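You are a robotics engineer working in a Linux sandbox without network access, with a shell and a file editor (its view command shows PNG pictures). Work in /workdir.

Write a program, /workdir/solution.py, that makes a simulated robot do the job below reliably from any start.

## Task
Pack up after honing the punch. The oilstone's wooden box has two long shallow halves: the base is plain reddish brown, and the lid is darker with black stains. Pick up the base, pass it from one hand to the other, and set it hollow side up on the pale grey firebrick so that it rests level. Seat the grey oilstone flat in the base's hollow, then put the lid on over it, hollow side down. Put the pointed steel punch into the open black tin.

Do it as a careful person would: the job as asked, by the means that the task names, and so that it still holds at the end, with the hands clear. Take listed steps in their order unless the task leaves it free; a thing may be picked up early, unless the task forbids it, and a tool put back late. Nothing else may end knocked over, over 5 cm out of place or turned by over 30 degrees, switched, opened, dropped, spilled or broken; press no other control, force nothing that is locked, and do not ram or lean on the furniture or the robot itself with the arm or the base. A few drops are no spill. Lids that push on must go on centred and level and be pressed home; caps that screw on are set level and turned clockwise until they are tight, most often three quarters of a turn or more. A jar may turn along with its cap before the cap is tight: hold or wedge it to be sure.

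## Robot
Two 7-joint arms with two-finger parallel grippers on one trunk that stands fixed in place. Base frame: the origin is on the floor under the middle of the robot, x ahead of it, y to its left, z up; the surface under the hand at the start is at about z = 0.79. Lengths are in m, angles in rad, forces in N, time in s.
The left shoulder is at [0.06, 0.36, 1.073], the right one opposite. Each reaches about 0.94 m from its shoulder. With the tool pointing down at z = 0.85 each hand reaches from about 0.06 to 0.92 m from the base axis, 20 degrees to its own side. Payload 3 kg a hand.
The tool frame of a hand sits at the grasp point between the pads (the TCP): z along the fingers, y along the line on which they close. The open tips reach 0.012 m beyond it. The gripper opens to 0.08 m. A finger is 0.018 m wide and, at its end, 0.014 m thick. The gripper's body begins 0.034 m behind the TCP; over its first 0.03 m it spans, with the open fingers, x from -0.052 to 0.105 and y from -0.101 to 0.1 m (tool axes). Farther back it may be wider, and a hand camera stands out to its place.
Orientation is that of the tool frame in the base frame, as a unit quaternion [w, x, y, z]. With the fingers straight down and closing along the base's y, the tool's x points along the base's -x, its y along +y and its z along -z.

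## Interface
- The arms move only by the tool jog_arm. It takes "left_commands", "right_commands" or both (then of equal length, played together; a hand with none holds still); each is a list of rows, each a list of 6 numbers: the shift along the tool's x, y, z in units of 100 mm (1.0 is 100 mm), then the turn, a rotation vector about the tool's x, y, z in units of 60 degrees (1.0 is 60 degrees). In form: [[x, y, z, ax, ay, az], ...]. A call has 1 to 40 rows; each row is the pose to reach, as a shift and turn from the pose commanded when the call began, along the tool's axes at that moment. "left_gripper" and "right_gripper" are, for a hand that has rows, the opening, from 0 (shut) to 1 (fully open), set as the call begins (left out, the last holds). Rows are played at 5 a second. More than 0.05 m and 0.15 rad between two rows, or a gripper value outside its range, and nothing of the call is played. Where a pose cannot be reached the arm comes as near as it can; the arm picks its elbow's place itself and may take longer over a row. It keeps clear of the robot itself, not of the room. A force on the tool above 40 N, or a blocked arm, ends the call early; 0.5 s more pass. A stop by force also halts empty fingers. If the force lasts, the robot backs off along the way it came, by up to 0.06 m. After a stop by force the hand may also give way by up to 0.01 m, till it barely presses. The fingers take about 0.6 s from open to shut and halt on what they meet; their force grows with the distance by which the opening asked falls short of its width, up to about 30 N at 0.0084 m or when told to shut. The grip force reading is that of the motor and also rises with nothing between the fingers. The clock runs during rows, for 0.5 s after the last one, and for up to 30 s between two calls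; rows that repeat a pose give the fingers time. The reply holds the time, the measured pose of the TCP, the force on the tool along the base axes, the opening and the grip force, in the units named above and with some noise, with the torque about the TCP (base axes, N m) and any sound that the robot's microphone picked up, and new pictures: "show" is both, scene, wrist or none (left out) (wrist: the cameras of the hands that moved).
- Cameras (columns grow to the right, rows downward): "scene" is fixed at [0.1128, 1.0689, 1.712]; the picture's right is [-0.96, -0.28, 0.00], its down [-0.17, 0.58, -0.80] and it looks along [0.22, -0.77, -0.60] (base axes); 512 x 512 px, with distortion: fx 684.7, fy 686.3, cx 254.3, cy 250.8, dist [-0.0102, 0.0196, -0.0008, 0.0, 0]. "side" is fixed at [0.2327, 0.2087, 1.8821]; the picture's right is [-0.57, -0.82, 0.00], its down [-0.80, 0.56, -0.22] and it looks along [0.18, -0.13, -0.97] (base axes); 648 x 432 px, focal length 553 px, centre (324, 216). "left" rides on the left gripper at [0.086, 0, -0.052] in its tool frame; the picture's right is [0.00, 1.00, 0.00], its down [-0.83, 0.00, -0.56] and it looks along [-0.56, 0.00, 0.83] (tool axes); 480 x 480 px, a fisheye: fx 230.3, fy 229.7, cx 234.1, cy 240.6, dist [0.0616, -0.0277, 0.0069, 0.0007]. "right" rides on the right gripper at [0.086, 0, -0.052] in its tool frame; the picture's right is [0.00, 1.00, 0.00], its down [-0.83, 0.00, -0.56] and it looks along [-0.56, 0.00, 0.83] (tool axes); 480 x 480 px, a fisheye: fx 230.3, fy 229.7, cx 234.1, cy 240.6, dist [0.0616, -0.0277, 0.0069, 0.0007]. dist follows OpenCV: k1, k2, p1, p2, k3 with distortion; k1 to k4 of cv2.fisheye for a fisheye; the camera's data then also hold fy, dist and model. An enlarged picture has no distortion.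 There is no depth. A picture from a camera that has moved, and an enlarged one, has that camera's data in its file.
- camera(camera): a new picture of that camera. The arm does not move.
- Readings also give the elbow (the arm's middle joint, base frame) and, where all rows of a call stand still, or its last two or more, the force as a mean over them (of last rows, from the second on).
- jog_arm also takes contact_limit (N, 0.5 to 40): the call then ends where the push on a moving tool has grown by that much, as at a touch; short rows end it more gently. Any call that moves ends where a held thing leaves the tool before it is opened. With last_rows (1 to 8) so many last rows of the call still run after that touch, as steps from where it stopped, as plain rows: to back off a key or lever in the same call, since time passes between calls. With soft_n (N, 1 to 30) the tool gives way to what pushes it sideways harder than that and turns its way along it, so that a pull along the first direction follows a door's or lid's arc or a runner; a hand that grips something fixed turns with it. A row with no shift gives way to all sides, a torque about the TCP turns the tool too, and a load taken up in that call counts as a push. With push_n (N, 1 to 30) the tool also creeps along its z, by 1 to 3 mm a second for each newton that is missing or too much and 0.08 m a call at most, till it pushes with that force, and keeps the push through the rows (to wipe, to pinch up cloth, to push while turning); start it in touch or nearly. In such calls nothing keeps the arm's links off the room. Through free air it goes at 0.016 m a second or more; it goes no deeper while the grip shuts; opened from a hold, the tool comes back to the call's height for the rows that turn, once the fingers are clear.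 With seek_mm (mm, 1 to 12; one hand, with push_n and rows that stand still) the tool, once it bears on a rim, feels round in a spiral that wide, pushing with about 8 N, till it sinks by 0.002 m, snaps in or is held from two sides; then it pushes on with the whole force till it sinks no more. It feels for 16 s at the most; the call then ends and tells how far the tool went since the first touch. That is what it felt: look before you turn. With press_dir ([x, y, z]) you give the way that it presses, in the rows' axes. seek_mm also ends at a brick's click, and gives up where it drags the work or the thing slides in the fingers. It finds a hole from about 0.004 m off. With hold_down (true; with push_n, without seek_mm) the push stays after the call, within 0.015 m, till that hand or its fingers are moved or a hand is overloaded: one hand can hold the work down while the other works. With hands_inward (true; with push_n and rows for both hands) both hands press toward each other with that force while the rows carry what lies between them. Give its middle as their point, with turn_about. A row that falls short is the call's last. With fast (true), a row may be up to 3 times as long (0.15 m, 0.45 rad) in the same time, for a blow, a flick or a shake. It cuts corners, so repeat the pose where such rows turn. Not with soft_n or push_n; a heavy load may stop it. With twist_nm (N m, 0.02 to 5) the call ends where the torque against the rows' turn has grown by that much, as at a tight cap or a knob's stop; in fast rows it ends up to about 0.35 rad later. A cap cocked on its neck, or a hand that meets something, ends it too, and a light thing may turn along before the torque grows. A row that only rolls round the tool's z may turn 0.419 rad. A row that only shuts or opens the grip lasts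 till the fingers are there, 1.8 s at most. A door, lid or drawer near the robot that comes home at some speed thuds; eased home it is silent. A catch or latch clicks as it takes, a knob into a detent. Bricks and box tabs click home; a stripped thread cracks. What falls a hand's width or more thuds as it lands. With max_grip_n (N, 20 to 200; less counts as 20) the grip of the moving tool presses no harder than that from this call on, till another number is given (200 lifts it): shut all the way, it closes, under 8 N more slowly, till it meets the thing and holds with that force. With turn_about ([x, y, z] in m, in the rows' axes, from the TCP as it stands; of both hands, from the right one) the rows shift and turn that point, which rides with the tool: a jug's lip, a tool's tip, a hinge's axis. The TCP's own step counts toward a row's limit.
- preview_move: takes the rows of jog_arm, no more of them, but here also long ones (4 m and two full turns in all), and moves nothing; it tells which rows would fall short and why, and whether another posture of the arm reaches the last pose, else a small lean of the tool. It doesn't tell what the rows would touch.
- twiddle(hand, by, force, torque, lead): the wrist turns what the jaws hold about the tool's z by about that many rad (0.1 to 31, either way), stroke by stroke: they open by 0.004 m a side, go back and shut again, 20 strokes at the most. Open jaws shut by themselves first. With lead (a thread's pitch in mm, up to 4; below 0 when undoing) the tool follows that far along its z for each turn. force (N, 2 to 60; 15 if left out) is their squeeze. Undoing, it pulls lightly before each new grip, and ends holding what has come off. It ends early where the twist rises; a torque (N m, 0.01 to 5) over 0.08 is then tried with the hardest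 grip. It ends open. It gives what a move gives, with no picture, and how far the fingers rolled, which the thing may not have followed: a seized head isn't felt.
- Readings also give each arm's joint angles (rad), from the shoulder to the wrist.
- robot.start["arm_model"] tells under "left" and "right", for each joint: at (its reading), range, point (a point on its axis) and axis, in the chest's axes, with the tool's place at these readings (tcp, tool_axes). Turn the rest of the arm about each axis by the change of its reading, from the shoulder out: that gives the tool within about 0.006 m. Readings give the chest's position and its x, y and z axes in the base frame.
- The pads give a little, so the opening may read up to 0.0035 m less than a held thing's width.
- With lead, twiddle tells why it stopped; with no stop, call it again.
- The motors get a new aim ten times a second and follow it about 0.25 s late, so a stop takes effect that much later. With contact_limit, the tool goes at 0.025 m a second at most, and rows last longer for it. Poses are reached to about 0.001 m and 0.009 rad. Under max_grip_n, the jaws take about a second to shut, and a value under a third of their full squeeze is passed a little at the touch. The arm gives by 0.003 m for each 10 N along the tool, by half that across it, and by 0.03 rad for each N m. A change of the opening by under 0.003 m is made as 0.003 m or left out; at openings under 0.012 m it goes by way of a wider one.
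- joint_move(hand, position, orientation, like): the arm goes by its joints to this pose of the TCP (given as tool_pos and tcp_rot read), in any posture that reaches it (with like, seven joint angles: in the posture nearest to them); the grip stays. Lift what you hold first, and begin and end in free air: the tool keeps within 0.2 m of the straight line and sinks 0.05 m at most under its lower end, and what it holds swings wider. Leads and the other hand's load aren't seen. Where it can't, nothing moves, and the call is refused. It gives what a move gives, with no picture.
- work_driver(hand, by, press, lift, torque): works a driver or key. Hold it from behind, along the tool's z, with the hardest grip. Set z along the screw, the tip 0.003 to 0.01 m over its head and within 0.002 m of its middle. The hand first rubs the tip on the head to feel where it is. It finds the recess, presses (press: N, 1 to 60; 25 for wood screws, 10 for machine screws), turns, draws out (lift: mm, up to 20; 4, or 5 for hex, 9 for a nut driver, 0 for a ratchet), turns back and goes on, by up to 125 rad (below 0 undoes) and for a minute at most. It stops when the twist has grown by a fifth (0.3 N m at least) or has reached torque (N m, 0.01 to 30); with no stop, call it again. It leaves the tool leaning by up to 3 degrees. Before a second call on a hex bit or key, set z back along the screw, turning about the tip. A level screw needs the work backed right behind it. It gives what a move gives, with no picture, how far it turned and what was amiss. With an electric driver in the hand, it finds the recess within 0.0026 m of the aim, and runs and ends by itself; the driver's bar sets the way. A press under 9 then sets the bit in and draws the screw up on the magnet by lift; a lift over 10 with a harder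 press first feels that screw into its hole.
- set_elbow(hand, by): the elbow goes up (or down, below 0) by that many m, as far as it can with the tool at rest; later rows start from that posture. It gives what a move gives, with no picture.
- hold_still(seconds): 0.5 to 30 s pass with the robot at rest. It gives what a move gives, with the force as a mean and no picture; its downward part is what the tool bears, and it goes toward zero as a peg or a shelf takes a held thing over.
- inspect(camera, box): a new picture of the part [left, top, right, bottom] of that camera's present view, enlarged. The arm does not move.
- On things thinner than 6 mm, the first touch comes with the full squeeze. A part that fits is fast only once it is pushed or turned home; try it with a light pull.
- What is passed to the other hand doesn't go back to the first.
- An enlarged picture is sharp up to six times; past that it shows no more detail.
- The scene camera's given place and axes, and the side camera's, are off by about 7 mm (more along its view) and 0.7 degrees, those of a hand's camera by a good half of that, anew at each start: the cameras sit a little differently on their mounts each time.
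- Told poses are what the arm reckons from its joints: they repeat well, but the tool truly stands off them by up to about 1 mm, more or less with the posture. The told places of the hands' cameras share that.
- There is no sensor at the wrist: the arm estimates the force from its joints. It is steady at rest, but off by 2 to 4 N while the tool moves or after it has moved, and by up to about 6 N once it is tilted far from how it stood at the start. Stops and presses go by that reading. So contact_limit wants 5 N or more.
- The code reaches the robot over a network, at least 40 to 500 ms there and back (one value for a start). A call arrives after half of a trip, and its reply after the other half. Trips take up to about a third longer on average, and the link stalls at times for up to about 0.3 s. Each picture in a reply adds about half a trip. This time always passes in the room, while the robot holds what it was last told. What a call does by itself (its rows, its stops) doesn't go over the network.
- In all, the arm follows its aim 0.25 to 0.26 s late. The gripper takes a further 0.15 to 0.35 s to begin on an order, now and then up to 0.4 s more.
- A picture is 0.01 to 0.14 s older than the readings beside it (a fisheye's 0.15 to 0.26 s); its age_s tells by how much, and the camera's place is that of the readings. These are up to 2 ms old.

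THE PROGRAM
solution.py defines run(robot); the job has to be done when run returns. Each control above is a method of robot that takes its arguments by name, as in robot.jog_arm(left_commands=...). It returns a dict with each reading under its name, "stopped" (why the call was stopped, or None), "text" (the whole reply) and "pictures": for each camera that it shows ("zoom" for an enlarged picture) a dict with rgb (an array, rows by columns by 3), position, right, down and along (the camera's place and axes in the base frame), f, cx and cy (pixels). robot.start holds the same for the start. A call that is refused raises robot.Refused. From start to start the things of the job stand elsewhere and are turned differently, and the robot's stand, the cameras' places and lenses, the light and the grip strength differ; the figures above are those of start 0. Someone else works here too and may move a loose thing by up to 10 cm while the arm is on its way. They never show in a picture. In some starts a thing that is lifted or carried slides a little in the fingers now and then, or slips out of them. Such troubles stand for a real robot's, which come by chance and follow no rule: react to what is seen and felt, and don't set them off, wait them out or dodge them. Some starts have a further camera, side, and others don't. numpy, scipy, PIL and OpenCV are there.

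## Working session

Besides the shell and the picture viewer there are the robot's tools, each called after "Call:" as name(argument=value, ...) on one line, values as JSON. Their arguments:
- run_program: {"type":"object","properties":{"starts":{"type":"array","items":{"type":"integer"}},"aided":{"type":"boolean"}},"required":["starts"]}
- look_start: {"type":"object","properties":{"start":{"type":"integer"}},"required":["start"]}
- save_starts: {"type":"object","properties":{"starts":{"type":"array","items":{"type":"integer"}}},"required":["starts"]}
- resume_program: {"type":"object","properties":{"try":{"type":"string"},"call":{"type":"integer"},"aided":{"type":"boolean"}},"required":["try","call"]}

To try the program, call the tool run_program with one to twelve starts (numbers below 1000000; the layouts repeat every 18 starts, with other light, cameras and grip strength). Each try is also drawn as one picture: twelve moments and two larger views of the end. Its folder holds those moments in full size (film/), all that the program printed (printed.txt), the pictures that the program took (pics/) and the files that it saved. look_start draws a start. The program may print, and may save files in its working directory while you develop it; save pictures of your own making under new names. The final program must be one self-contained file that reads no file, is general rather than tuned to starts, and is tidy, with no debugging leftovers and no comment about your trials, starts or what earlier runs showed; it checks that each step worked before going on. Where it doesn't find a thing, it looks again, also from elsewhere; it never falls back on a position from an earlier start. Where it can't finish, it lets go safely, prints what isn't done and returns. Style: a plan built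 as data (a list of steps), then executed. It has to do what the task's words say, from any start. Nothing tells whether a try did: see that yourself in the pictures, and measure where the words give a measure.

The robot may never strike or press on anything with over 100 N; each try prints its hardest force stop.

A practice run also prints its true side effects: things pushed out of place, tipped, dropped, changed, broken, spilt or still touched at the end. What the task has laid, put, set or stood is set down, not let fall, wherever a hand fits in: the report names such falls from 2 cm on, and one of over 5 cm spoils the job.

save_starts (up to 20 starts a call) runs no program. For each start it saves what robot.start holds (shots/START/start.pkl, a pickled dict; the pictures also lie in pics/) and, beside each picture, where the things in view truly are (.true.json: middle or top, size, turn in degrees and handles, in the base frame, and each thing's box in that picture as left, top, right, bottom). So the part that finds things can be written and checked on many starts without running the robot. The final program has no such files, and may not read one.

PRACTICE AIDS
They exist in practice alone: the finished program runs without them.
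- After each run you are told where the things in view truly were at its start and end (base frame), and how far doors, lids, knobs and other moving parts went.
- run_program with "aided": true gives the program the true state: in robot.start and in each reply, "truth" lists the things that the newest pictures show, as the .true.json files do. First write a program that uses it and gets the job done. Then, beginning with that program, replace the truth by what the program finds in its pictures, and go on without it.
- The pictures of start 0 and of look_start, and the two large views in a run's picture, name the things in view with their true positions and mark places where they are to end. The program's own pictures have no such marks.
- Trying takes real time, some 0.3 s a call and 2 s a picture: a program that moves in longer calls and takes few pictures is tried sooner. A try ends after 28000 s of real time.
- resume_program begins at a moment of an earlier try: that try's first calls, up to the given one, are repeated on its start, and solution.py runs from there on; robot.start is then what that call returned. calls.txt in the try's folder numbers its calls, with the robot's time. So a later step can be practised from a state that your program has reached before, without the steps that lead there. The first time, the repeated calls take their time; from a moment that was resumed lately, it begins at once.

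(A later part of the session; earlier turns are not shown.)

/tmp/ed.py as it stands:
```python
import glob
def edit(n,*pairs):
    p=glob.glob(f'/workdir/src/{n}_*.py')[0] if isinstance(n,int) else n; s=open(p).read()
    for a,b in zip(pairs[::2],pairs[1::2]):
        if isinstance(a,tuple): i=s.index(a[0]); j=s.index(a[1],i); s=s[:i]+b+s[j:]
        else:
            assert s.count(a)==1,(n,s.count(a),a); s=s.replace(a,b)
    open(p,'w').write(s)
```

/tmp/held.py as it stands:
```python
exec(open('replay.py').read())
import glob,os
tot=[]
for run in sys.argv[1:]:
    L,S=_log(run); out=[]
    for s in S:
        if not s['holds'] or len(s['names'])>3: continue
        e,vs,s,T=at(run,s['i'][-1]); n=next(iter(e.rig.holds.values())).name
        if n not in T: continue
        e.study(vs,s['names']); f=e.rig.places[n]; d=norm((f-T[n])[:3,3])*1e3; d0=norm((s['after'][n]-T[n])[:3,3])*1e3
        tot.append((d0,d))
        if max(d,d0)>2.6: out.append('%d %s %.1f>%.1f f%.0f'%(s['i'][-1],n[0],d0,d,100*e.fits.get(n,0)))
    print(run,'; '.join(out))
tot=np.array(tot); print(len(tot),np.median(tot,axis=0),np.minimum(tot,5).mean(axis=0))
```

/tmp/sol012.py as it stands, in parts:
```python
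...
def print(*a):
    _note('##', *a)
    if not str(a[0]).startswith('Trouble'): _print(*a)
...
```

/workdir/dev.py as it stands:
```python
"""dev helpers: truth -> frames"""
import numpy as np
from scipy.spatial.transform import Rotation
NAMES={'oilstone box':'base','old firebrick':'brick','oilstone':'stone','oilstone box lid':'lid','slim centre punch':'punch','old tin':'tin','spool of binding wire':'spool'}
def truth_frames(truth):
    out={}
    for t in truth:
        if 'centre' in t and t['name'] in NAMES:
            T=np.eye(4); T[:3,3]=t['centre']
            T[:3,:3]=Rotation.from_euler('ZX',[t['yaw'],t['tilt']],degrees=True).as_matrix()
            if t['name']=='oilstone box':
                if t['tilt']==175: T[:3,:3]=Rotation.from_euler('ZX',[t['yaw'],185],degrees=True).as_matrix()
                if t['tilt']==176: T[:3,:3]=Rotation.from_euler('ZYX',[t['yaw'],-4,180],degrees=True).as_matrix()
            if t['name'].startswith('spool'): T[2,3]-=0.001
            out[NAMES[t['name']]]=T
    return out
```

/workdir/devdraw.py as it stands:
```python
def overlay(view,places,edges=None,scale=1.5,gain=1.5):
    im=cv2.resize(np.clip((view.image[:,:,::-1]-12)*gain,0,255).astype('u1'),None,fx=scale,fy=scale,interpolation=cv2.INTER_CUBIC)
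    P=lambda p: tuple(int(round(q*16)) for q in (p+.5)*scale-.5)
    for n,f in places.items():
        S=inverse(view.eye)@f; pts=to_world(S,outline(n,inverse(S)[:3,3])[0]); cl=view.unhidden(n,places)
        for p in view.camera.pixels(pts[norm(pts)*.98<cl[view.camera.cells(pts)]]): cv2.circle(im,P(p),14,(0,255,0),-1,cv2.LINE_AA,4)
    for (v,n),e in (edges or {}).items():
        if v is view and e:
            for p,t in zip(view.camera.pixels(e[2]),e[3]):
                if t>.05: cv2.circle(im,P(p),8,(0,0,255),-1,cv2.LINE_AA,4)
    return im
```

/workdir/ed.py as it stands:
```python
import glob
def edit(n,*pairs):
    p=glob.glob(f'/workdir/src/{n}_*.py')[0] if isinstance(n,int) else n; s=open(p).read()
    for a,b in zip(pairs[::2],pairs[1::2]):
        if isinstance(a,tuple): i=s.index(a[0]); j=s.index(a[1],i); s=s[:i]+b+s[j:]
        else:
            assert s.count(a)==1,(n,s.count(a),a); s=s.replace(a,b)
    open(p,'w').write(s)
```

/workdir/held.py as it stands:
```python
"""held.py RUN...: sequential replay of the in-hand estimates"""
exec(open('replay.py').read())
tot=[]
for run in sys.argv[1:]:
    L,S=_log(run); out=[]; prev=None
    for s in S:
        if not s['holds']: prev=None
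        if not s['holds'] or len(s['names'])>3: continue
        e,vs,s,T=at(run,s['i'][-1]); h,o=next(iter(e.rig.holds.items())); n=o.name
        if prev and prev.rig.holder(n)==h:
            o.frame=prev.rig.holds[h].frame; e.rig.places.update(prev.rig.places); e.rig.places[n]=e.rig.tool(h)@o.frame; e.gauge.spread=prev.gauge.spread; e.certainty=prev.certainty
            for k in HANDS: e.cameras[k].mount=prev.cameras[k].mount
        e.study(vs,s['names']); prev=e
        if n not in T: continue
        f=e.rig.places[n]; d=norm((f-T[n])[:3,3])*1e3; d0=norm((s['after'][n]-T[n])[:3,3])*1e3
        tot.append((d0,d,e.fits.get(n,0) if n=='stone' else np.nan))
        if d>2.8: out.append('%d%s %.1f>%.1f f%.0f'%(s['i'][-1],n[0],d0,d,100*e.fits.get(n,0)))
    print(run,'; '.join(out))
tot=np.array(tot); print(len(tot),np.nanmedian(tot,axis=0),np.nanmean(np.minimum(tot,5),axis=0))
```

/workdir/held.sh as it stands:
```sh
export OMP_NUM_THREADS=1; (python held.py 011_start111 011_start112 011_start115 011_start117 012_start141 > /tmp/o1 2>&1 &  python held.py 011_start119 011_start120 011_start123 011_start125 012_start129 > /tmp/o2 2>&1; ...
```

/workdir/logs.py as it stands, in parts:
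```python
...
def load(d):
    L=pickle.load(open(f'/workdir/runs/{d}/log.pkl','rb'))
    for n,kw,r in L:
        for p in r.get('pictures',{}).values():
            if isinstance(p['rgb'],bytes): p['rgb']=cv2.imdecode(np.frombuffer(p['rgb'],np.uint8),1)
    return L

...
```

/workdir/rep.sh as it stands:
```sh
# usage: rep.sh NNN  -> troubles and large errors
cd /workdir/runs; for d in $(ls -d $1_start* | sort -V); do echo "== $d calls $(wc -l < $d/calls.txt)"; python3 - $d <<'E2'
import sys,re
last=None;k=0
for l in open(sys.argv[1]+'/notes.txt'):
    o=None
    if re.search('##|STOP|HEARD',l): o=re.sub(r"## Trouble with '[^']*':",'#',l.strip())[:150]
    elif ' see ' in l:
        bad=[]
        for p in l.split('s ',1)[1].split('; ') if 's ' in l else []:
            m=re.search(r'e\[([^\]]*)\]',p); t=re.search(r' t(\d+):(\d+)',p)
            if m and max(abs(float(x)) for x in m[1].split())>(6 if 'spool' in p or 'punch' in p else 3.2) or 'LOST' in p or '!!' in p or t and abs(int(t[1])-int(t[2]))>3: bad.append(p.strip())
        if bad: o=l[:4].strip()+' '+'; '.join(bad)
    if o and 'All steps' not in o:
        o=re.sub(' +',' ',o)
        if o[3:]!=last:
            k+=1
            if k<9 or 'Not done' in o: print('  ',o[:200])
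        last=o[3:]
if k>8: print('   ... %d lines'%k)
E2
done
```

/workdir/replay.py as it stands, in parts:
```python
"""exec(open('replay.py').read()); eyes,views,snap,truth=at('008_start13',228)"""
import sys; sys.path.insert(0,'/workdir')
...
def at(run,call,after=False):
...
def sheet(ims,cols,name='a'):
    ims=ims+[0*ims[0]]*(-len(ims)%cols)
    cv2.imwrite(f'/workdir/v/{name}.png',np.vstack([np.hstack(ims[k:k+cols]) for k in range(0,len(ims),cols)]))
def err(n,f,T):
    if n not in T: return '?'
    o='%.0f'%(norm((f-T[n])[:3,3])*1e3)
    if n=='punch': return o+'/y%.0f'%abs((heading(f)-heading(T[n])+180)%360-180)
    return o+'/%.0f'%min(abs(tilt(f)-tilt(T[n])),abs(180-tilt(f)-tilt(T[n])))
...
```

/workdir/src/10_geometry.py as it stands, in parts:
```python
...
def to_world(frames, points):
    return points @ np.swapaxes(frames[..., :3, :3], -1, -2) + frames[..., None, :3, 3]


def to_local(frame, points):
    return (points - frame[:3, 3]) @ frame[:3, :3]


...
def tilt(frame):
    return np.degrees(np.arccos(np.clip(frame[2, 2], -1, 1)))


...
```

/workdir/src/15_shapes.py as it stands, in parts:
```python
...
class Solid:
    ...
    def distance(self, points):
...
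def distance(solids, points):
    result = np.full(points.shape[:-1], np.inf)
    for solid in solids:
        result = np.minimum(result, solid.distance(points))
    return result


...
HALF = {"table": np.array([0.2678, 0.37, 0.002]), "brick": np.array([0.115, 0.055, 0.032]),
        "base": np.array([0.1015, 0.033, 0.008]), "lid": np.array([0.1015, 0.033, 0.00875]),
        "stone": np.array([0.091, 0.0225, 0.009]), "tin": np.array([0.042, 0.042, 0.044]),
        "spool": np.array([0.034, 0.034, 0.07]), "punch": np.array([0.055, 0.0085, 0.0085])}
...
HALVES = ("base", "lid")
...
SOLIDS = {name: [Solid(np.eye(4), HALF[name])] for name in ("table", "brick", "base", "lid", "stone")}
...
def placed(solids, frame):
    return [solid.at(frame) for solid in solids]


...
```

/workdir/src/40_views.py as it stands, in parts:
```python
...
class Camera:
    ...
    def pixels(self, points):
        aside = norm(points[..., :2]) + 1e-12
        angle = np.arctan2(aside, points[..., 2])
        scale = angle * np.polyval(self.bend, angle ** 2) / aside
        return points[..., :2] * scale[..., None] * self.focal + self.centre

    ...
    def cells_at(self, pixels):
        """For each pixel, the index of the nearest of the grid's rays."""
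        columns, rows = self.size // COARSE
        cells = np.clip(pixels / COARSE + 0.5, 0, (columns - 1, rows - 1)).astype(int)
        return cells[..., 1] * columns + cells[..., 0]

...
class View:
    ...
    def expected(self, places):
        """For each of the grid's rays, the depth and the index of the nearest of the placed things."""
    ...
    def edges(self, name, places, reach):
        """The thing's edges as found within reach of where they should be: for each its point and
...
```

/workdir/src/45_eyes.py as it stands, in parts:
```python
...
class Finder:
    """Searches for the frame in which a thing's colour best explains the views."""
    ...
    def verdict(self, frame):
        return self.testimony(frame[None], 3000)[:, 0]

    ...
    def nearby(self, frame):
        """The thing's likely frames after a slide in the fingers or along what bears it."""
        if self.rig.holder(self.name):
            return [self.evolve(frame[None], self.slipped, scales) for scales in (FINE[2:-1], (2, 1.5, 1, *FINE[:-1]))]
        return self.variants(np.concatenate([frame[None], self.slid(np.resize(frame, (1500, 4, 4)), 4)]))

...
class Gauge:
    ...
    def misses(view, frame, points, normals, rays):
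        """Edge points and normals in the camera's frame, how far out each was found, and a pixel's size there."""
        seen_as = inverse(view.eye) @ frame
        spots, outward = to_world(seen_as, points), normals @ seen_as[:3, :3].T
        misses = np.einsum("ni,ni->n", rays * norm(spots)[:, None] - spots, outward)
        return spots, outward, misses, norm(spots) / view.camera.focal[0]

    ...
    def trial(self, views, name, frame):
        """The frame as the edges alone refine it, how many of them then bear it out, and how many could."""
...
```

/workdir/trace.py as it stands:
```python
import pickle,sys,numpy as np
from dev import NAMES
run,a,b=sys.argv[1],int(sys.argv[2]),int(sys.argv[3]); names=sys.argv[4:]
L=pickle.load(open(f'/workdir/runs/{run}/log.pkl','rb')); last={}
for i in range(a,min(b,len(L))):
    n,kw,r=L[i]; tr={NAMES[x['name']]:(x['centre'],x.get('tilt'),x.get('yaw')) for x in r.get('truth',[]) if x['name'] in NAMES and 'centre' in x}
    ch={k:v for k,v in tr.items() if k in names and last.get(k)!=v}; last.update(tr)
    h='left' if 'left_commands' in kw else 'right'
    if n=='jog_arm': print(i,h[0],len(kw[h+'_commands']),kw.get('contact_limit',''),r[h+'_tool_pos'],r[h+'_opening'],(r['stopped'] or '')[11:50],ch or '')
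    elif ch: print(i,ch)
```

Call:
run_program(starts=[139,147,148,153,157,159,165,146,151,155,156,161], aided=true)

```text
start 139: the program ran to its end; ended at 287 s after 138 calls; force stops 0; side effects: none; picture: runs/013_start139/film.png
truly, at the start (base frame, m): oilstone box middle [0.432, 0.053, 0.823], turned 44.0 degrees; old firebrick middle [0.509, -0.082, 0.822], turned -85.0 degrees; oilstone middle [0.764, 0.036, 0.799], turned -130.0 degrees; oilstone box top [0.43, 0.054, 0.823], turned 44.0 degrees; oilstone box lid middle [0.809, -0.131, 0.799], turned -1.0 degrees; slim centre punch middle [0.755, 0.222, 0.799], turned 119.0 degrees; old tin middle [0.524, 0.229, 0.834], turned -159.0 degrees; spool of binding wire middle [0.391, 0.094, 0.861], turned -45.0 degrees
truly, at the end (base frame, m): oilstone box middle [0.508, -0.082, 0.862], turned -86.0 degrees; old firebrick middle [0.509, -0.082, 0.822], turned -85.0 degrees; oilstone middle [0.508, -0.081, 0.87], turned -86.0 degrees; oilstone box top [0.508, -0.082, 0.86], turned -86.0 degrees; oilstone box lid middle [0.508, -0.081, 0.879], turned -86.0 degrees; slim centre punch middle [0.514, 0.233, 0.841], turned -21.0 degrees; old tin middle [0.521, 0.229, 0.834], turned -159.0 degrees; spool of binding wire middle [0.391, 0.094, 0.861], turned -45.0 degrees
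All steps are done.
real 793 cpu 77

start 147: the program ran to its end; ended at 328 s after 146 calls; force stops 0; side effects: none; picture: runs/013_start147/film.png
truly, at the start (base frame, m): oilstone box middle [0.441, 0.18, 0.801], turned 1.0 degrees; old firebrick middle [0.356, -0.013, 0.822], turned 90.0 degrees; oilstone middle [0.789, -0.204, 0.799], turned -110.0 degrees; oilstone box top [0.441, 0.18, 0.802], turned 1.0 degrees; oilstone box lid middle [0.587, -0.229, 0.799], turned -98.0 degrees; slim centre punch middle [0.694, 0.157, 0.799], turned 171.0 degrees; old tin middle [0.538, 0.049, 0.834], turned -153.0 degrees; spool of binding wire middle [0.443, 0.24, 0.861], turned -90.0 degrees
truly, at the end (base frame, m): oilstone box middle [0.355, -0.013, 0.862], turned 91.0 degrees; old firebrick middle [0.356, -0.013, 0.822], turned 90.0 degrees; oilstone middle [0.356, -0.012, 0.87], turned 91.0 degrees; oilstone box top [0.355, -0.013, 0.86], turned 91.0 degrees; oilstone box lid middle [0.356, -0.013, 0.879], turned -89.0 degrees; slim centre punch middle [0.54, 0.05, 0.835], turned -22.0 degrees; old tin middle [0.538, 0.049, 0.834], turned -153.0 degrees; spool of binding wire middle [0.443, 0.24, 0.861], turned -90.0 degrees
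All steps are done.
real 881 cpu 89

start 148: the program ran to its end; ended at 311 s after 143 calls; force stops 0; side effects: none; picture: runs/013_start148/film.png
truly, at the start (base frame, m): oilstone box middle [0.386, 0.174, 0.808], turned 7.0 degrees; old firebrick middle [0.375, -0.103, 0.822], turned 153.0 degrees; oilstone middle [0.719, -0.17, 0.799], turned 1.0 degrees; oilstone box top [0.386, 0.175, 0.809], turned 7.0 degrees; oilstone box lid middle [0.623, -0.331, 0.799], turned -157.0 degrees; slim centre punch middle [0.446, 0.155, 0.799], turned 169.0 degrees; old tin middle [0.648, 0.232, 0.834], turned 65.0 degrees; spool of binding wire middle [0.393, 0.24, 0.861], turned -90.0 degrees
truly, at the end (base frame, m): oilstone box middle [0.373, -0.102, 0.862], turned 154.0 degrees; old firebrick middle [0.375, -0.103, 0.822], turned 153.0 degrees; oilstone middle [0.374, -0.102, 0.87], turned -26.0 degrees; oilstone box top [0.373, -0.102, 0.86], turned 154.0 degrees; oilstone box lid middle [0.374, -0.103, 0.879], turned -26.0 degrees; slim centre punch middle [0.649, 0.232, 0.835], turned 63.0 degrees; old tin middle [0.647, 0.231, 0.834], turned 63.0 degrees; spool of binding wire middle [0.393, 0.24, 0.861], turned -90.0 degrees
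All steps are done.
real 834 cpu 78

start 153: the program ran to its end; ended at 588 s after 238 calls; force stops 0; side effects: none; picture: runs/013_start153/film.png
truly, at the start (base frame, m): oilstone box middle [0.449, 0.231, 0.805], turned 11.0 degrees; old firebrick middle [0.431, 0.132, 0.822], turned -172.0 degrees; oilstone middle [0.742, -0.121, 0.799], turned -82.0 degrees; oilstone box top [0.449, 0.231, 0.807], turned 11.0 degrees; oilstone box lid middle [0.587, -0.117, 0.799], turned -134.0 degrees; slim centre punch middle [0.597, 0.248, 0.799], turned -18.0 degrees; old tin middle [0.691, 0.085, 0.834], turned -155.0 degrees; spool of binding wire middle [0.443, 0.29, 0.861], turned -90.0 degrees
truly, at the end (base frame, m): oilstone box middle [0.429, 0.139, 0.862], turned -171.0 degrees; old firebrick middle [0.431, 0.132, 0.822], turned -172.0 degrees; oilstone middle [0.43, 0.136, 0.87], turned -171.0 degrees; oilstone box top [0.429, 0.139, 0.86], turned -171.0 degrees; oilstone box lid middle [0.429, 0.135, 0.879], turned 9.0 degrees; slim centre punch middle [0.684, 0.071, 0.844], turned -120.0 degrees; old tin middle [0.689, 0.082, 0.834], turned -155.0 degrees; spool of binding wire middle [0.443, 0.29, 0.861], turned -90.0 degrees
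All steps are done.
real 1243 cpu 120

start 157: the program ran to its end; ended at 313 s after 150 calls; force stops 0; side effects: none; picture: runs/013_start157/film.png
truly, at the start (base frame, m): oilstone box middle [0.432, 0.053, 0.823], turned 44.0 degrees; old firebrick middle [0.509, -0.082, 0.822], turned -86.0 degrees; oilstone middle [0.764, 0.036, 0.799], turned -130.0 degrees; oilstone box top [0.43, 0.054, 0.823], turned 44.0 degrees; oilstone box lid middle [0.809, -0.132, 0.799], turned -1.0 degrees; slim centre punch middle [0.755, 0.222, 0.799], turned 119.0 degrees; old tin middle [0.524, 0.228, 0.834], turned -159.0 degrees
truly, at the end (base frame, m): oilstone box middle [0.51, -0.082, 0.862], turned -85.0 degrees; old firebrick middle [0.509, -0.082, 0.822], turned -85.0 degrees; oilstone middle [0.508, -0.082, 0.87], turned -85.0 degrees; oilstone box top [0.51, -0.082, 0.86], turned -85.0 degrees; oilstone box lid middle [0.509, -0.082, 0.879], turned -85.0 degrees; slim centre punch middle [0.524, 0.229, 0.835], turned -22.0 degrees; old tin middle [0.523, 0.229, 0.834], turned -159.0 degrees; spool of binding wire middle [0.391, 0.094, 0.861], turned -45.0 degrees
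All steps are done.
real 836 cpu 80

start 159: the program ran to its end; ended at 317 s after 139 calls; force stops 0; side effects: none; picture: runs/013_start159/film.png
truly, at the start (base frame, m): oilstone box middle [0.536, 0.169, 0.801], turned 30.0 degrees; old firebrick middle [0.607, 0.027, 0.822], turned -131.0 degrees; oilstone middle [0.843, -0.145, 0.799], turned 127.0 degrees; oilstone box top [0.536, 0.169, 0.802], turned 30.0 degrees; oilstone box lid middle [0.501, -0.29, 0.799], turned -8.0 degrees; slim centre punch middle [0.868, 0.275, 0.799], turned 179.0 degrees; old tin middle [0.867, 0.016, 0.834], turned -172.0 degrees; spool of binding wire middle [0.543, 0.24, 0.861], turned -90.0 degrees
truly, at the end (base frame, m): oilstone box middle [0.605, 0.028, 0.862], turned -131.0 degrees; old firebrick middle [0.607, 0.027, 0.822], turned -131.0 degrees; oilstone middle [0.606, 0.027, 0.87], turned 49.0 degrees; oilstone box top [0.605, 0.028, 0.86], turned -131.0 degrees; oilstone box lid middle [0.606, 0.028, 0.879], turned 49.0 degrees; slim centre punch middle [0.867, 0.014, 0.838], turned -42.0 degrees; old tin middle [0.867, 0.016, 0.834], turned -173.0 degrees; spool of binding wire middle [0.543, 0.24, 0.861], turned -90.0 degrees
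All steps are done.
real 821 cpu 73

start 165: the program ran to its end; ended at 380 s after 165 calls; force stops 0; side effects: none; picture: runs/013_start165/film.png
truly, at the start (base frame, m): oilstone box middle [0.441, 0.18, 0.801], turned 1.0 degrees; old firebrick middle [0.356, -0.013, 0.822], turned 90.0 degrees; oilstone middle [0.789, -0.204, 0.799], turned -110.0 degrees; oilstone box top [0.441, 0.18, 0.802], turned 1.0 degrees; oilstone box lid middle [0.587, -0.229, 0.799], turned -98.0 degrees; slim centre punch middle [0.694, 0.157, 0.799], turned 171.0 degrees; old tin middle [0.538, 0.049, 0.834], turned -153.0 degrees; spool of binding wire middle [0.443, 0.24, 0.861], turned -90.0 degrees
truly, at the end (base frame, m): oilstone box middle [0.355, -0.013, 0.862], turned 90.0 degrees; old firebrick middle [0.356, -0.013, 0.822], turned 90.0 degrees; oilstone middle [0.355, -0.013, 0.87], turned 91.0 degrees; oilstone box top [0.355, -0.013, 0.86], turned 90.0 degrees; oilstone box lid middle [0.355, -0.013, 0.879], turned -89.0 degrees; slim centre punch middle [0.546, 0.046, 0.835], turned -27.0 degrees; old tin middle [0.544, 0.046, 0.834], turned -153.0 degrees; spool of binding wire middle [0.443, 0.24, 0.861], turned -90.0 degrees
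All steps are done.
real 960 cpu 103

start 146: the program ran to its end; ended at 370 s after 155 calls; force stops 0; side effects: none; picture: runs/013_start146/film.png
truly, at the start (base frame, m): oilstone box middle [0.429, 0.144, 0.823], turned 8.0 degrees; old firebrick middle [0.452, 0.011, 0.822], turned 57.0 degrees; oilstone middle [0.652, -0.054, 0.799], turned -99.0 degrees; oilstone box top [0.429, 0.146, 0.823], turned 8.0 degrees; oilstone box lid middle [0.723, -0.357, 0.799], turned -9.0 degrees; slim centre punch middle [0.582, 0.228, 0.799], turned -98.0 degrees; old tin middle [0.705, 0.238, 0.834], turned 171.0 degrees; spool of binding wire middle [0.443, 0.19, 0.861], turned -90.0 degrees
truly, at the end (base frame, m): oilstone box middle [0.451, 0.011, 0.862], turned 58.0 degrees; old firebrick middle [0.452, 0.011, 0.822], turned 57.0 degrees; oilstone middle [0.452, 0.011, 0.87], turned -122.0 degrees; oilstone box top [0.451, 0.011, 0.86], turned 58.0 degrees; oilstone box lid middle [0.452, 0.011, 0.879], turned -122.0 degrees; slim centre punch middle [0.69, 0.225, 0.846], turned -135.0 degrees; old tin middle [0.703, 0.236, 0.834], turned 171.0 degrees; spool of binding wire middle [0.443, 0.19, 0.861], turned -90.0 degrees
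All steps are done.
real 980 cpu 105

start 151: the program ran to its end; ended at 410 s after 157 calls; force stops 0; side effects: none; picture: runs/013_start151/film.png
truly, at the start (base frame, m): oilstone box middle [0.341, 0.28, 0.801], turned 1.0 degrees; old firebrick middle [0.306, 0.111, 0.822], turned 96.0 degrees; oilstone middle [0.651, 0.109, 0.799], turned -90.0 degrees; oilstone box top [0.341, 0.28, 0.802], turned 1.0 degrees; oilstone box lid middle [0.415, -0.184, 0.799], turned 21.0 degrees; slim centre punch middle [0.446, 0.361, 0.799], turned 134.0 degrees; old tin middle [0.449, 0.099, 0.834], turned -16.0 degrees; spool of binding wire middle [0.342, 0.34, 0.861], turned -90.0 degrees
truly, at the end (base frame, m): oilstone box middle [0.305, 0.112, 0.862], turned -84.0 degrees; old firebrick middle [0.306, 0.111, 0.822], turned 96.0 degrees; oilstone middle [0.305, 0.112, 0.87], turned -84.0 degrees; oilstone box top [0.305, 0.112, 0.86], turned -84.0 degrees; oilstone box lid middle [0.306, 0.112, 0.879], turned -83.0 degrees; slim centre punch middle [0.45, 0.098, 0.835], turned -16.0 degrees; old tin middle [0.448, 0.099, 0.834], turned -16.0 degrees; spool of binding wire middle [0.342, 0.34, 0.861], turned -90.0 degrees
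All steps are done.
real 998 cpu 93

start 155: the program ran to its end; ended at 385 s after 182 calls; force stops 0; side effects: none; picture: runs/013_start155/film.png
truly, at the start (base frame, m): oilstone box middle [0.441, 0.28, 0.801], turned 1.0 degrees; old firebrick middle [0.395, 0.084, 0.822], turned -3.0 degrees; oilstone middle [0.635, -0.245, 0.799], turned 88.0 degrees; oilstone box top [0.441, 0.28, 0.802], turned 1.0 degrees; oilstone box lid middle [0.612, 0.005, 0.799], turned -54.0 degrees; slim centre punch middle [0.714, 0.333, 0.799], turned -123.0 degrees; old tin middle [0.769, 0.192, 0.834], turned -46.0 degrees; spool of binding wire middle [0.442, 0.34, 0.861], turned -90.0 degrees
truly, at the end (base frame, m): oilstone box middle [0.395, 0.085, 0.862], turned 177.0 degrees; old firebrick middle [0.395, 0.084, 0.822], turned -3.0 degrees; oilstone middle [0.395, 0.085, 0.87], turned -3.0 degrees; oilstone box top [0.395, 0.085, 0.86], turned 177.0 degrees; oilstone box lid middle [0.395, 0.085, 0.879], turned 177.0 degrees; slim centre punch middle [0.769, 0.191, 0.835], turned -138.0 degrees; old tin middle [0.77, 0.193, 0.834], turned -46.0 degrees; spool of binding wire middle [0.442, 0.34, 0.861], turned -90.0 degrees
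All steps are done.
real 959 cpu 95

start 156: the program ran to its end; ended at 280 s after 142 calls; force stops 0; side effects: none; picture: runs/013_start156/film.png
truly, at the start (base frame, m): oilstone box middle [0.466, 0.15, 0.798], turned 56.0 degrees; old firebrick middle [0.472, -0.142, 0.822], turned -77.0 degrees; oilstone middle [0.691, -0.011, 0.799], turned 75.0 degrees; oilstone box top [0.466, 0.15, 0.8], turned 56.0 degrees; oilstone box lid middle [0.681, -0.274, 0.799], turned 108.0 degrees; slim centre punch middle [0.78, 0.194, 0.799], turned -150.0 degrees; old tin middle [0.547, 0.131, 0.834], turned 60.0 degrees; spool of binding wire middle [0.443, 0.24, 0.861], turned -90.0 degrees
truly, at the end (base frame, m): oilstone box middle [0.471, -0.141, 0.862], turned -76.0 degrees; old firebrick middle [0.472, -0.142, 0.822], turned -77.0 degrees; oilstone middle [0.471, -0.141, 0.87], turned 103.0 degrees; oilstone box top [0.471, -0.141, 0.86], turned -76.0 degrees; oilstone box lid middle [0.471, -0.141, 0.879], turned 104.0 degrees; slim centre punch middle [0.535, 0.134, 0.842], turned 162.0 degrees; old tin middle [0.544, 0.132, 0.834], turned 60.0 degrees; spool of binding wire middle [0.443, 0.24, 0.861], turned -90.0 degrees
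All steps are done.
real 776 cpu 79

start 161: the program ran to its end; ended at 325 s after 147 calls; force stops 0; side effects: none; picture: runs/013_start161/film.png
truly, at the start (base frame, m): oilstone box middle [0.391, 0.13, 0.801], turned 1.0 degrees; old firebrick middle [0.336, -0.145, 0.822], turned 98.0 degrees; oilstone middle [0.677, -0.387, 0.799], turned -77.0 degrees; oilstone box top [0.391, 0.13, 0.802], turned 1.0 degrees; oilstone box lid middle [0.536, -0.238, 0.799], turned -1.0 degrees; slim centre punch middle [0.589, 0.085, 0.799], turned 115.0 degrees; old tin middle [0.539, -0.063, 0.834], turned 62.0 degrees; spool of binding wire middle [0.392, 0.19, 0.861], turned -90.0 degrees
truly, at the end (base frame, m): oilstone box middle [0.335, -0.145, 0.862], turned 98.0 degrees; old firebrick middle [0.336, -0.145, 0.822], turned 98.0 degrees; oilstone middle [0.334, -0.145, 0.87], turned 98.0 degrees; oilstone box top [0.335, -0.145, 0.86], turned 98.0 degrees; oilstone box lid middle [0.335, -0.146, 0.879], turned 98.0 degrees; slim centre punch middle [0.537, -0.059, 0.838], turned 140.0 degrees; old tin middle [0.537, -0.061, 0.834], turned 61.0 degrees; spool of binding wire middle [0.392, 0.19, 0.861], turned -90.0 degrees
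All steps are done.
real 840 cpu 89
```

```bash
cd /workdir; cp solution.py /tmp/sol013.py; sh rep.sh 013 | cut -c1-130; grep -h streak runs/013_*/notes.txt | awk '{printf $3" "}'; df -h /workdir | tail -1
```

```text
== 013_start139 calls 138
   28 base* d5.0/0.8 e[4.5 3.3 0.2] t15:15 f84
== 013_start146 calls 155
   29 base* d1.4/0.4 e[ 0.9 1.6 -0.1] t15:165 f92
   32 # the base does not sit in the fingers as was thought.
   138 punch* d15.8/4.5 e[ 1.6 -11.6 15.9] y-4 f63
== 013_start147 calls 146
   14 spool!! d3.0/0.0 e[-1.5 -0.9 -0.9] f58
   26 # the base does not sit in the fingers as was thought.
== 013_start148 calls 143
   11 punch LOST f0
== 013_start151 calls 157
   97 STOP stopped in row 6 (right hand): the held thing left the tool; the commanded pose is now the
   97 HEARD thud
   97 # the lid slipped out of the fingers.
== 013_start153 calls 238
   11 punch NEW e[-7.3 2.9 0.3] y180 f77
   94 STOP stopped in row 6 (right hand): the held thing left the tool; the commanded pose is now the
   94 # the lid slipped out of the fingers.
   103 stone d6.5/5.4 e[-0.9 0.9 5.5] t5:0 f72; punch d0.7/0.3 e[-6.9 2.3 0.3] y-180 f69
   113 # the right hand missed the stone.
   135 STOP stopped in row 19 (right hand): the held thing left the tool; the commanded pose is now th
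   135 # the lid slipped out of the fingers.
   153 STOP stopped in row 5 (right hand): the held thing left the tool; the commanded pose is now the
   ... 14 lines
== 013_start155 calls 182
   95 STOP stopped in row 6 (right hand): the held thing left the tool; the commanded pose is now the
   95 # the lid slipped out of the fingers.
   118 STOP stopped in row 4 (right hand): the held thing left the tool; the commanded pose is now the
   118 # the lid slipped out of the fingers.
== 013_start156 calls 142
== 013_start157 calls 150
   34 base* d4.2/180.0 e[3.5 2.1 1. ] t135:135 f87
   34 # the base does not sit in the fingers as was thought.
== 013_start159 calls 139
== 013_start161 calls 147
   14 base d37.0/5.1 e[-2.1 8.4 0. ] t180:180 f97
== 013_start165 calls 165
   15 # the left arm was stopped: stopped in row 4 (left hand): the force on the tool changed by as much as was asked; the command
   28 # the left arm was stopped: stopped in row 3 (left hand): the force on the tool changed by as much as was asked; the command
0.676 0.964 0.64 1.162 0.681 1.371 1.256 1.099 0.93 2.225 1.4 0.789 /dev/vda        252G  4.6G   77G   6% /
```

```bash
cd /workdir; for s in 151 153 155; do grep -E "PICK (lid|stone)|STOP" runs/013_start$s/notes.txt | cut -c1-70; done; python trace.py 013_start155 92 97 lid | cut -c1-140;  python trace.py 013_start155 116 120 lid| cut -c1-140; python trace.py 013_start151 95 99 lid| cut -c1-140;  python trace.py 013_start153 92 96 lid| cut -c1-140; python - <<'E'
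import pickle,glob
for r in sorted(glob.glob('/workdir/runs/01[13]_*')):
    L=pickle.load(open(r+'/log.pkl','rb'))
    print(r[-3:],max(x[2].get('right_gripper_force',0) for x in L),end='; ')
E
```

```text
 56 PICK stone 1s right [0. 0. 0. 0. 0. 0.]
 85 PICK lid 0s right [ -0.015 -12.      0.      0.      0.      0.   
 97 STOP stopped in row 6 (right hand): the held thing left the tool; 
106 PICK lid 0s right [ -0.015 -12.      0.      0.      0.      0.   
 54 PICK stone 1s right [  0. -12.   0.   0.   0.   0.]
 83 PICK lid 1s right [-0.015  0.     0.     0.     0.     0.   ]
 94 STOP stopped in row 6 (right hand): the held thing left the tool; 
103 PICK stone 1s right [  0. -12.   0.   0.   0.   0.]
122 PICK lid 1s right [0.015 0.    0.    0.    0.    0.   ]
135 STOP stopped in row 19 (right hand): the held thing left the tool;
144 PICK lid 3s right [ 0. 12.  0.  0.  0.  0.]
153 STOP stopped in row 5 (right hand): the held thing left the tool; 
162 PICK stone 1s right [  0. -12.  -6.   0.   0.   0.]
183 PICK lid 3s right [-0.015  0.     0.     0.     0.     0.   ]
 56 PICK stone 1s right [ 0. 12.  0.  0.  0.  0.]
 86 PICK lid 0s right [0. 0. 0. 0. 0. 0.]
 95 STOP stopped in row 6 (right hand): the held thing left the tool; 
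104 PICK lid 0s right [0. 0. 0. 0. 0. 0.]
118 STOP stopped in row 4 (right hand): the held thing left the tool; 
127 PICK lid 0s right [0. 0. 0. 0. 0. 0.]
92 r 10 9 [0.6115, 0.0049, 0.8056] 0.0798  {'lid': ([0.612, 0.005, 0.799], 0, -54.0)}
94 r 5  [0.6115, 0.0049, 0.8058] 0.0658  
95 r 7  [0.6116, 0.0051, 0.8343] 0.0558 row 6 (right hand): the held thing left {'lid': ([0.61, 0.003, 0.799], 0, -54.0)}
96 r 16  [0.359, -0.4203, 1.1193] 0.0  
116 {'lid': ([0.609, 0.003, 0.835], 0, -54.0)}
118 r 34  [0.6106, 0.0032, 0.9063] 0.0283 row 4 (right hand): the held thing left {'lid': ([0.614, 0.008, 0.799], 0, -55.0)}
119 r 15  [0.3595, -0.42, 1.1204] 0.0  
95 {'lid': ([0.414, -0.184, 0.857], 3, 20.0)}
97 r 31  [0.428, -0.179, 0.9555] 0.0 row 6 (right hand): the held thing left {'lid': ([0.415, -0.184, 0.799], 0, 20.0)}
98 r 21  [0.3599, -0.4199, 1.1203] 0.0  
92 {'lid': ([0.587, -0.117, 0.799], 0, -134.0)}
93 r 5  [0.5769, -0.1279, 0.806] 0.0657  
94 r 8  [0.5767, -0.1283, 0.8584] 0.05 row 6 (right hand): the held thing left {'lid': ([0.586, -0.117, 0.799], 0, -133.0)}
95 r 13  [0.3596, -0.4206, 1.1194] 0.0  
111 42.7; 112 44.6; 115 21.6; 117 34.5; 119 21.4; 120 24.4; 123 32.6; 125 22.6; 139 37.6; 146 30.6; 147 21.7; 148 20.5; 151 38.6; 153 30.7; 155 33.7; 156 44.7; 157 44.6; 159 20.5; 161 36.3; 165 45.6; 
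```

```bash
cd /workdir; grep -oE "^ *[0-9]+ see|stone\*? d[^;]*" runs/013_start153/notes.txt | awk '/see/{c=$1;next} c>=78 && c<=183{print c,$0}'; cat > /tmp/a.py <<'E'
exec(open('replay.py').read())
ims=[]
for c in (103,162):
    e,vs,s,T=at('013_start153',c,False)
    f=Finder(e.rig,vs,'stone'); fr=e.rig.places['stone']
    for x in [fr,*f.nearby(fr)]: 
        t=e.gauge.trial(vs,'stone',x); print(c,err('stone',x,T),f.verdict(x),err('stone',t[0],T),np.round(t[1:]))
    if c==103:
      for v in vs:
        ed={(v,'stone'):v.edges('stone',e.rig.places,.0015)}
        x,y=(v.camera.pixels(to_local(v.eye,fr[:3,3]))*3).astype(int)
        ims.append(np.pad(overlay(v,{'stone':fr},ed,3,1.3),((200,200),(200,200),(0,0)))[y:y+400,x:x+400])
sheet(ims,4)
E
python /tmp/a.py
```

```text
79 stone* d1.2/0.1 e[-1.5 -0.8  0.4] t0:0 f85
83 stone d1.4/0.2 e[-0.7 -0.7 -0.8] t0:0 f97
103 stone d6.5/5.4 e[-0.9  0.9  5.5] t5:0 f72
106 stone d6.6/5.5 e[ 0.5  0.  -0.8] t0:0 f93
108 stone d0.2/0.0 e[ 0.7 -0.1 -0.8] t0:0 f83
110 stone d0.2/0.0 e[ 0.8 -0.2 -0.7] t0:0 f89
122 stone d1.1/0.0 e[-0.3 -0.5 -0.9] t0:0 f75
144 stone d0.3/0.1 e[-0.6 -0.5 -0.9] t0:0 f86
162 stone d6.4/6.2 e[-0.5  0.5  5.4] t6:0 f75
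165 stone d5.6/2.8 e[ 1.7 -0.2  0.3] t6:0 f87
169 stone d1.4/5.7 e[ 2.4  0.2 -0.8] t0:0 f84
171 stone d0.2/0.0 e[ 2.4  0.1 -0.7] t0:0 f93
183 stone d6.5/0.5 e[-1.6  0.2 -0.9] t0:0 f77
103 1/0 [ 7896.408  8346.426 10600.515] 1/0 [135. 202.]
103 2/0 [ 7964.509  8396.711 10599.66 ] 1/0 [135. 202.]
103 6/5 [ 8112.543  8904.373 10677.864] 6/5 [167. 232.]
162 1/0 [ 7969.887  8350.86  10614.395] 1/0 [135. 201.]
162 1/0 [ 7967.379  8334.743 10613.725] 2/0 [134. 201.]
162 4/4 [ 8259.563  8792.814 10653.632] 5/6 [162. 218.]
```

View /workdir/v/a.png

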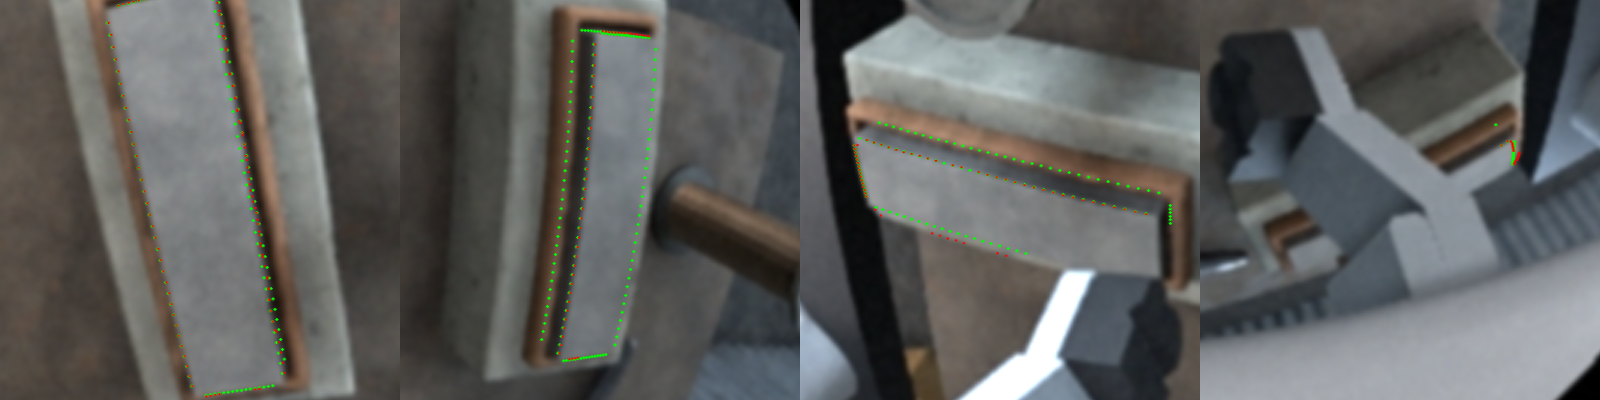

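```bash
cd /workdir; python - <<'E'
from ed import edit
edit(40,'''        if not keep.any():
''','''        if name == "stone" and "base" in places:
            keep &= ~grounded | (distance(placed(SOLIDS["base"], places["base"]), to_world(frame, points)) > 0.004)
        if not keep.any():
''')
edit(15,'BRICK_TOP + 0.006)','BRICK_TOP + 0.0065)')
E
python /tmp/a.py; awk '$1>=11 && $1<=50' runs/013_start165/notes.txt | grep -E "PICK|##|feel" | cut -c1-90; python trace.py 013_start165 11 30 tin | grep -E " l " | cut -c1-150 | head -12; awk '$1>=136' runs/013_start146/notes.txt | cut -c1-130
```

```text
103 1/0 [ 7896.408  8346.426 10600.515] 1/0 [132. 195.]
103 2/0 [ 7964.509  8396.711 10599.66 ] 1/0 [131. 195.]
103 6/5 [ 8112.543  8904.373 10677.864] 6/5 [155. 207.]
162 1/0 [ 7969.887  8350.86  10614.395] 1/0 [130. 194.]
162 1/0 [ 7967.379  8334.743 10613.725] 1/0 [130. 194.]
162 4/4 [ 8259.563  8792.814 10653.632] 6/5 [157. 206.]
 11 PICK base 4s left [-0.09   0.171  5.253 -0.    -1.88  -0.001]
 15 ## Trouble with 'pick up the base': the left arm was stopped: stopped in row 4 (left h
 24 PICK base 3s left [-0.087 -2.937  0.882 -0.001  2.649 -0.001]
 28 ## Trouble with 'pick up the base': the left arm was stopped: stopped in row 3 (left h
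 37 PICK base 3s left [ 0.096 54.673 -4.019  0.003  9.     0.002]
 45 feel False [ 0.2  0.4 -0. ] [-0.2, -4.3, 1.4]
13 l 32  [0.5303, 0.1841, 0.8594] 0.08  
15 l 4 14 [0.5305, 0.1821, 0.8409] 0.08 row 4 (left hand): the force on the too {'tin': ([0.538, 0.048, 0.834], 0, -153.0)}
16 l 27  [0.3605, 0.4156, 1.125] 0.08  
17 l 10  [0.4528, 0.1295, 1.117] 0.08  
21 l 12  [0.602, 0.2605, 1.0577] 0.08  
26 l 26  [0.5268, 0.1836, 0.8563] 0.08  
28 l 4 14 [0.5282, 0.183, 0.8491] 0.08 row 3 (left hand): the force on the too {'tin': ([0.539, 0.047, 0.834], 0, -153.0)}
29 l 27  [0.3606, 0.4177, 1.1236] 0.08  
138 see lr 1.1s punch* d15.8/4.5 e[  1.6 -11.6  15.9] y-4 f63
142 see lr 1.3s tin d0.5/0.0 e[-0.1  1.1  0.1] f87; punch* d19.9/9.8 e[ 1.8  1.6 -0.5] y-70 f71
146 see lr 0.6s tin d0.4/0.0 e[-0.4  0.7 -0. ] f82; punch* d4.2/6.2 e[ 1.3  0.9 -4.8] y4 f71
147 feel False [0.2 0.1 0.1] [1.1, -0.6, -2.1]
148 feel True [ 0.3 -0.1  1.9] [1.2, -0.6, 0.9]
153 see l 0.1s tin d1.2/0.0 e[ 0.9  1.9 -0. ] f78
153 streak 0.964
155 ## All steps are done.
```

```bash
cd /workdir; cat > /tmp/b.py <<'E'
exec(open('replay.py').read())
e,vs,s,T=at('013_start153',103,False)
f=Finder(e.rig,vs,'stone'); fr=e.rig.places['stone']
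for x in [fr,f.nearby(fr)[-1]]: 
    x=e.gauge.trial(vs,'stone',x)[0]; print(x[:3,3],tilt(x),x[2,:2])
    for v in vs:
        pts,nr,rays,con,w=v.edges('stone',e.rig.places|{'stone':x},.0015)
        *_,m,px=e.gauge.misses(v,x,pts,nr,rays)
        key=np.round(pts/HALF['stone']*.56).astype(int); key[np.abs(pts[:,0])<.088,0]=0
        print(v.hand,'; '.join('%s w%.0f c%.2f m%.1f'%(''.join('-0+'[i+1] for i in k),w[q].sum(),np.median(con[q]),1e3*np.median(m[q])) for k in np.unique(key,axis=0) if (q:=(key==k).all(1)).any()))
E
python /tmp/b.py
```

```text
[0.43  0.132 0.869] 0.005464178018442212 [ 0. -0.]
left -0+ w16 c0.26 m0.0; 0-+ w33 c0.13 m0.0; 0++ w8 c0.19 m1.3; +0+ w16 c0.01 m0.4
right -0+ w4 c0.26 m0.9; 0-+ w8 c0.17 m-0.2; 0++ w33 c0.02 m-0.3; +0+ w16 c0.04 m-0.7
left -0+ w16 c0.31 m-0.1; 0-+ w20 c0.02 m0.2; 0++ w8 c0.08 m-0.1
right -0+ w16 c0.16 m1.2; 0-+ w0 c0.18 m-0.5
[0.43  0.133 0.876] 4.908225614636589 [ 0.057 -0.064]
left -0+ w16 c0.25 m-0.2; 0-+ w33 c0.13 m0.0; 0++ w8 c0.19 m0.1; +0+ w16 c0.10 m0.4
right -00 w16 c0.27 m0.6; 0-- w2 c0.16 m-2.1; 0-+ w8 c0.01 m-1.3; 0++ w33 c0.09 m-0.3; +0+ w16 c0.16 m0.0
left -0+ w16 c0.31 m-0.9; 0-+ w20 c0.09 m0.5; 0++ w8 c0.06 m0.8
right -0+ w16 c0.20 m2.5; 0-+ w0 c0.18 m-3.6
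```

```bash
cd /workdir; python - <<'E'
from ed import edit
edit(40,'''            trust = np.clip(1 + inside, 0.4 if name in HALVES else 0.1, 1) * np.clip(1 - outside, 0.08, 1)
''','''            floors = (0.4, 0.08) if name in HALVES else (0.1, 0.5)
            trust = np.clip(1 + inside, floors[0], 1) * np.clip(1 - outside, floors[1], 1)
''')
E
python /tmp/a.py; python /tmp/b.py | head -5
```

```text
103 1/0 [ 7896.408  8346.426 10600.515] 1/0 [145. 195.]
103 2/0 [ 7964.509  8396.711 10599.66 ] 1/0 [145. 195.]
103 6/5 [ 8112.543  8904.373 10677.864] 6/5 [152. 195.]
162 1/0 [ 7969.887  8350.86  10614.395] 1/0 [147. 194.]
162 1/0 [ 7967.379  8334.743 10613.725] 1/0 [146. 194.]
162 4/4 [ 8259.563  8792.814 10653.632] 6/5 [153. 194.]
[0.43  0.132 0.869] 0.00444616559944994 [ 0. -0.]
left -0+ w16 c0.26 m0.0; 0-+ w33 c0.13 m0.0; 0++ w8 c0.19 m1.4; +0+ w16 c0.05 m0.4
right -0+ w4 c0.26 m0.9; 0-+ w8 c0.17 m-0.2; 0++ w33 c0.02 m-0.2; +0+ w16 c0.04 m-0.7
left -0+ w16 c0.31 m-0.1; 0-+ w20 c0.02 m0.2; 0++ w8 c0.08 m-0.1
right -0+ w16 c0.16 m1.2; 0-+ w0 c0.18 m-0.6
```

```bash
cd /workdir; python - <<'E'
from ed import edit
edit(40,'''        weights = np.where(skyline & ~grounded, 1.0, 0.25)[keep]
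''','''        telling = (skyline & ~grounded)[keep]
        if name == "stone" and "brick" in places:
            telling &= self.expected({"brick": places["brick"]})[1][camera.cells_at(pixels - 2.5 * across)] > 0
        weights = np.where(telling, 1.0, 0.25)
''')
E
python /tmp/a.py; sh held.sh; cat restudy.py
```

```text
103 1/0 [ 7896.408  8346.426 10600.515] 1/0 [57. 73.]
103 2/0 [ 7964.509  8396.711 10599.66 ] 1/0 [57. 73.]
103 6/5 [ 8112.543  8904.373 10677.864] 5/5 [50. 73.]
162 1/0 [ 7969.887  8350.86  10614.395] 1/0 [57. 74.]
162 1/0 [ 7967.379  8334.743 10613.725] 1/0 [58. 74.]
162 4/4 [ 8259.563  8792.814 10653.632] 5/5 [53. 78.]
011_start111 
011_start112 
011_start115 125p 4.0>3.6 f70
011_start117 
012_start141 
103 [1.101 1.092 0.849] [1.623 1.222 0.858]
011_start119 125p 3.5>4.0 f72
011_start120 
011_start123 
011_start125 
012_start129 
108 [0.975 0.956 0.894] [1.102 1.058 0.887]
exec(open('/workdir/replay.py').read())
for a in sys.argv[1:]:
  run,*cs=a.split(',')
  for c in cs:
    e,V,s,T=at(run.replace(':','_start'),int(c)); t=time.time(); e.study(V,s['names']); P=e.rig.places
    print(run,c,'%.1fs'%(time.time()-t),' '.join(f"{n} {err(n,s['places'][n],T) if n in s['places'] else 'new'}>{err(n,P[n],T)} f{e.fits.get(n,0)*100:.0f}" if n in P else n+' LOST' for n in THINGS if n in s['names'] or n in e.fits))
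```

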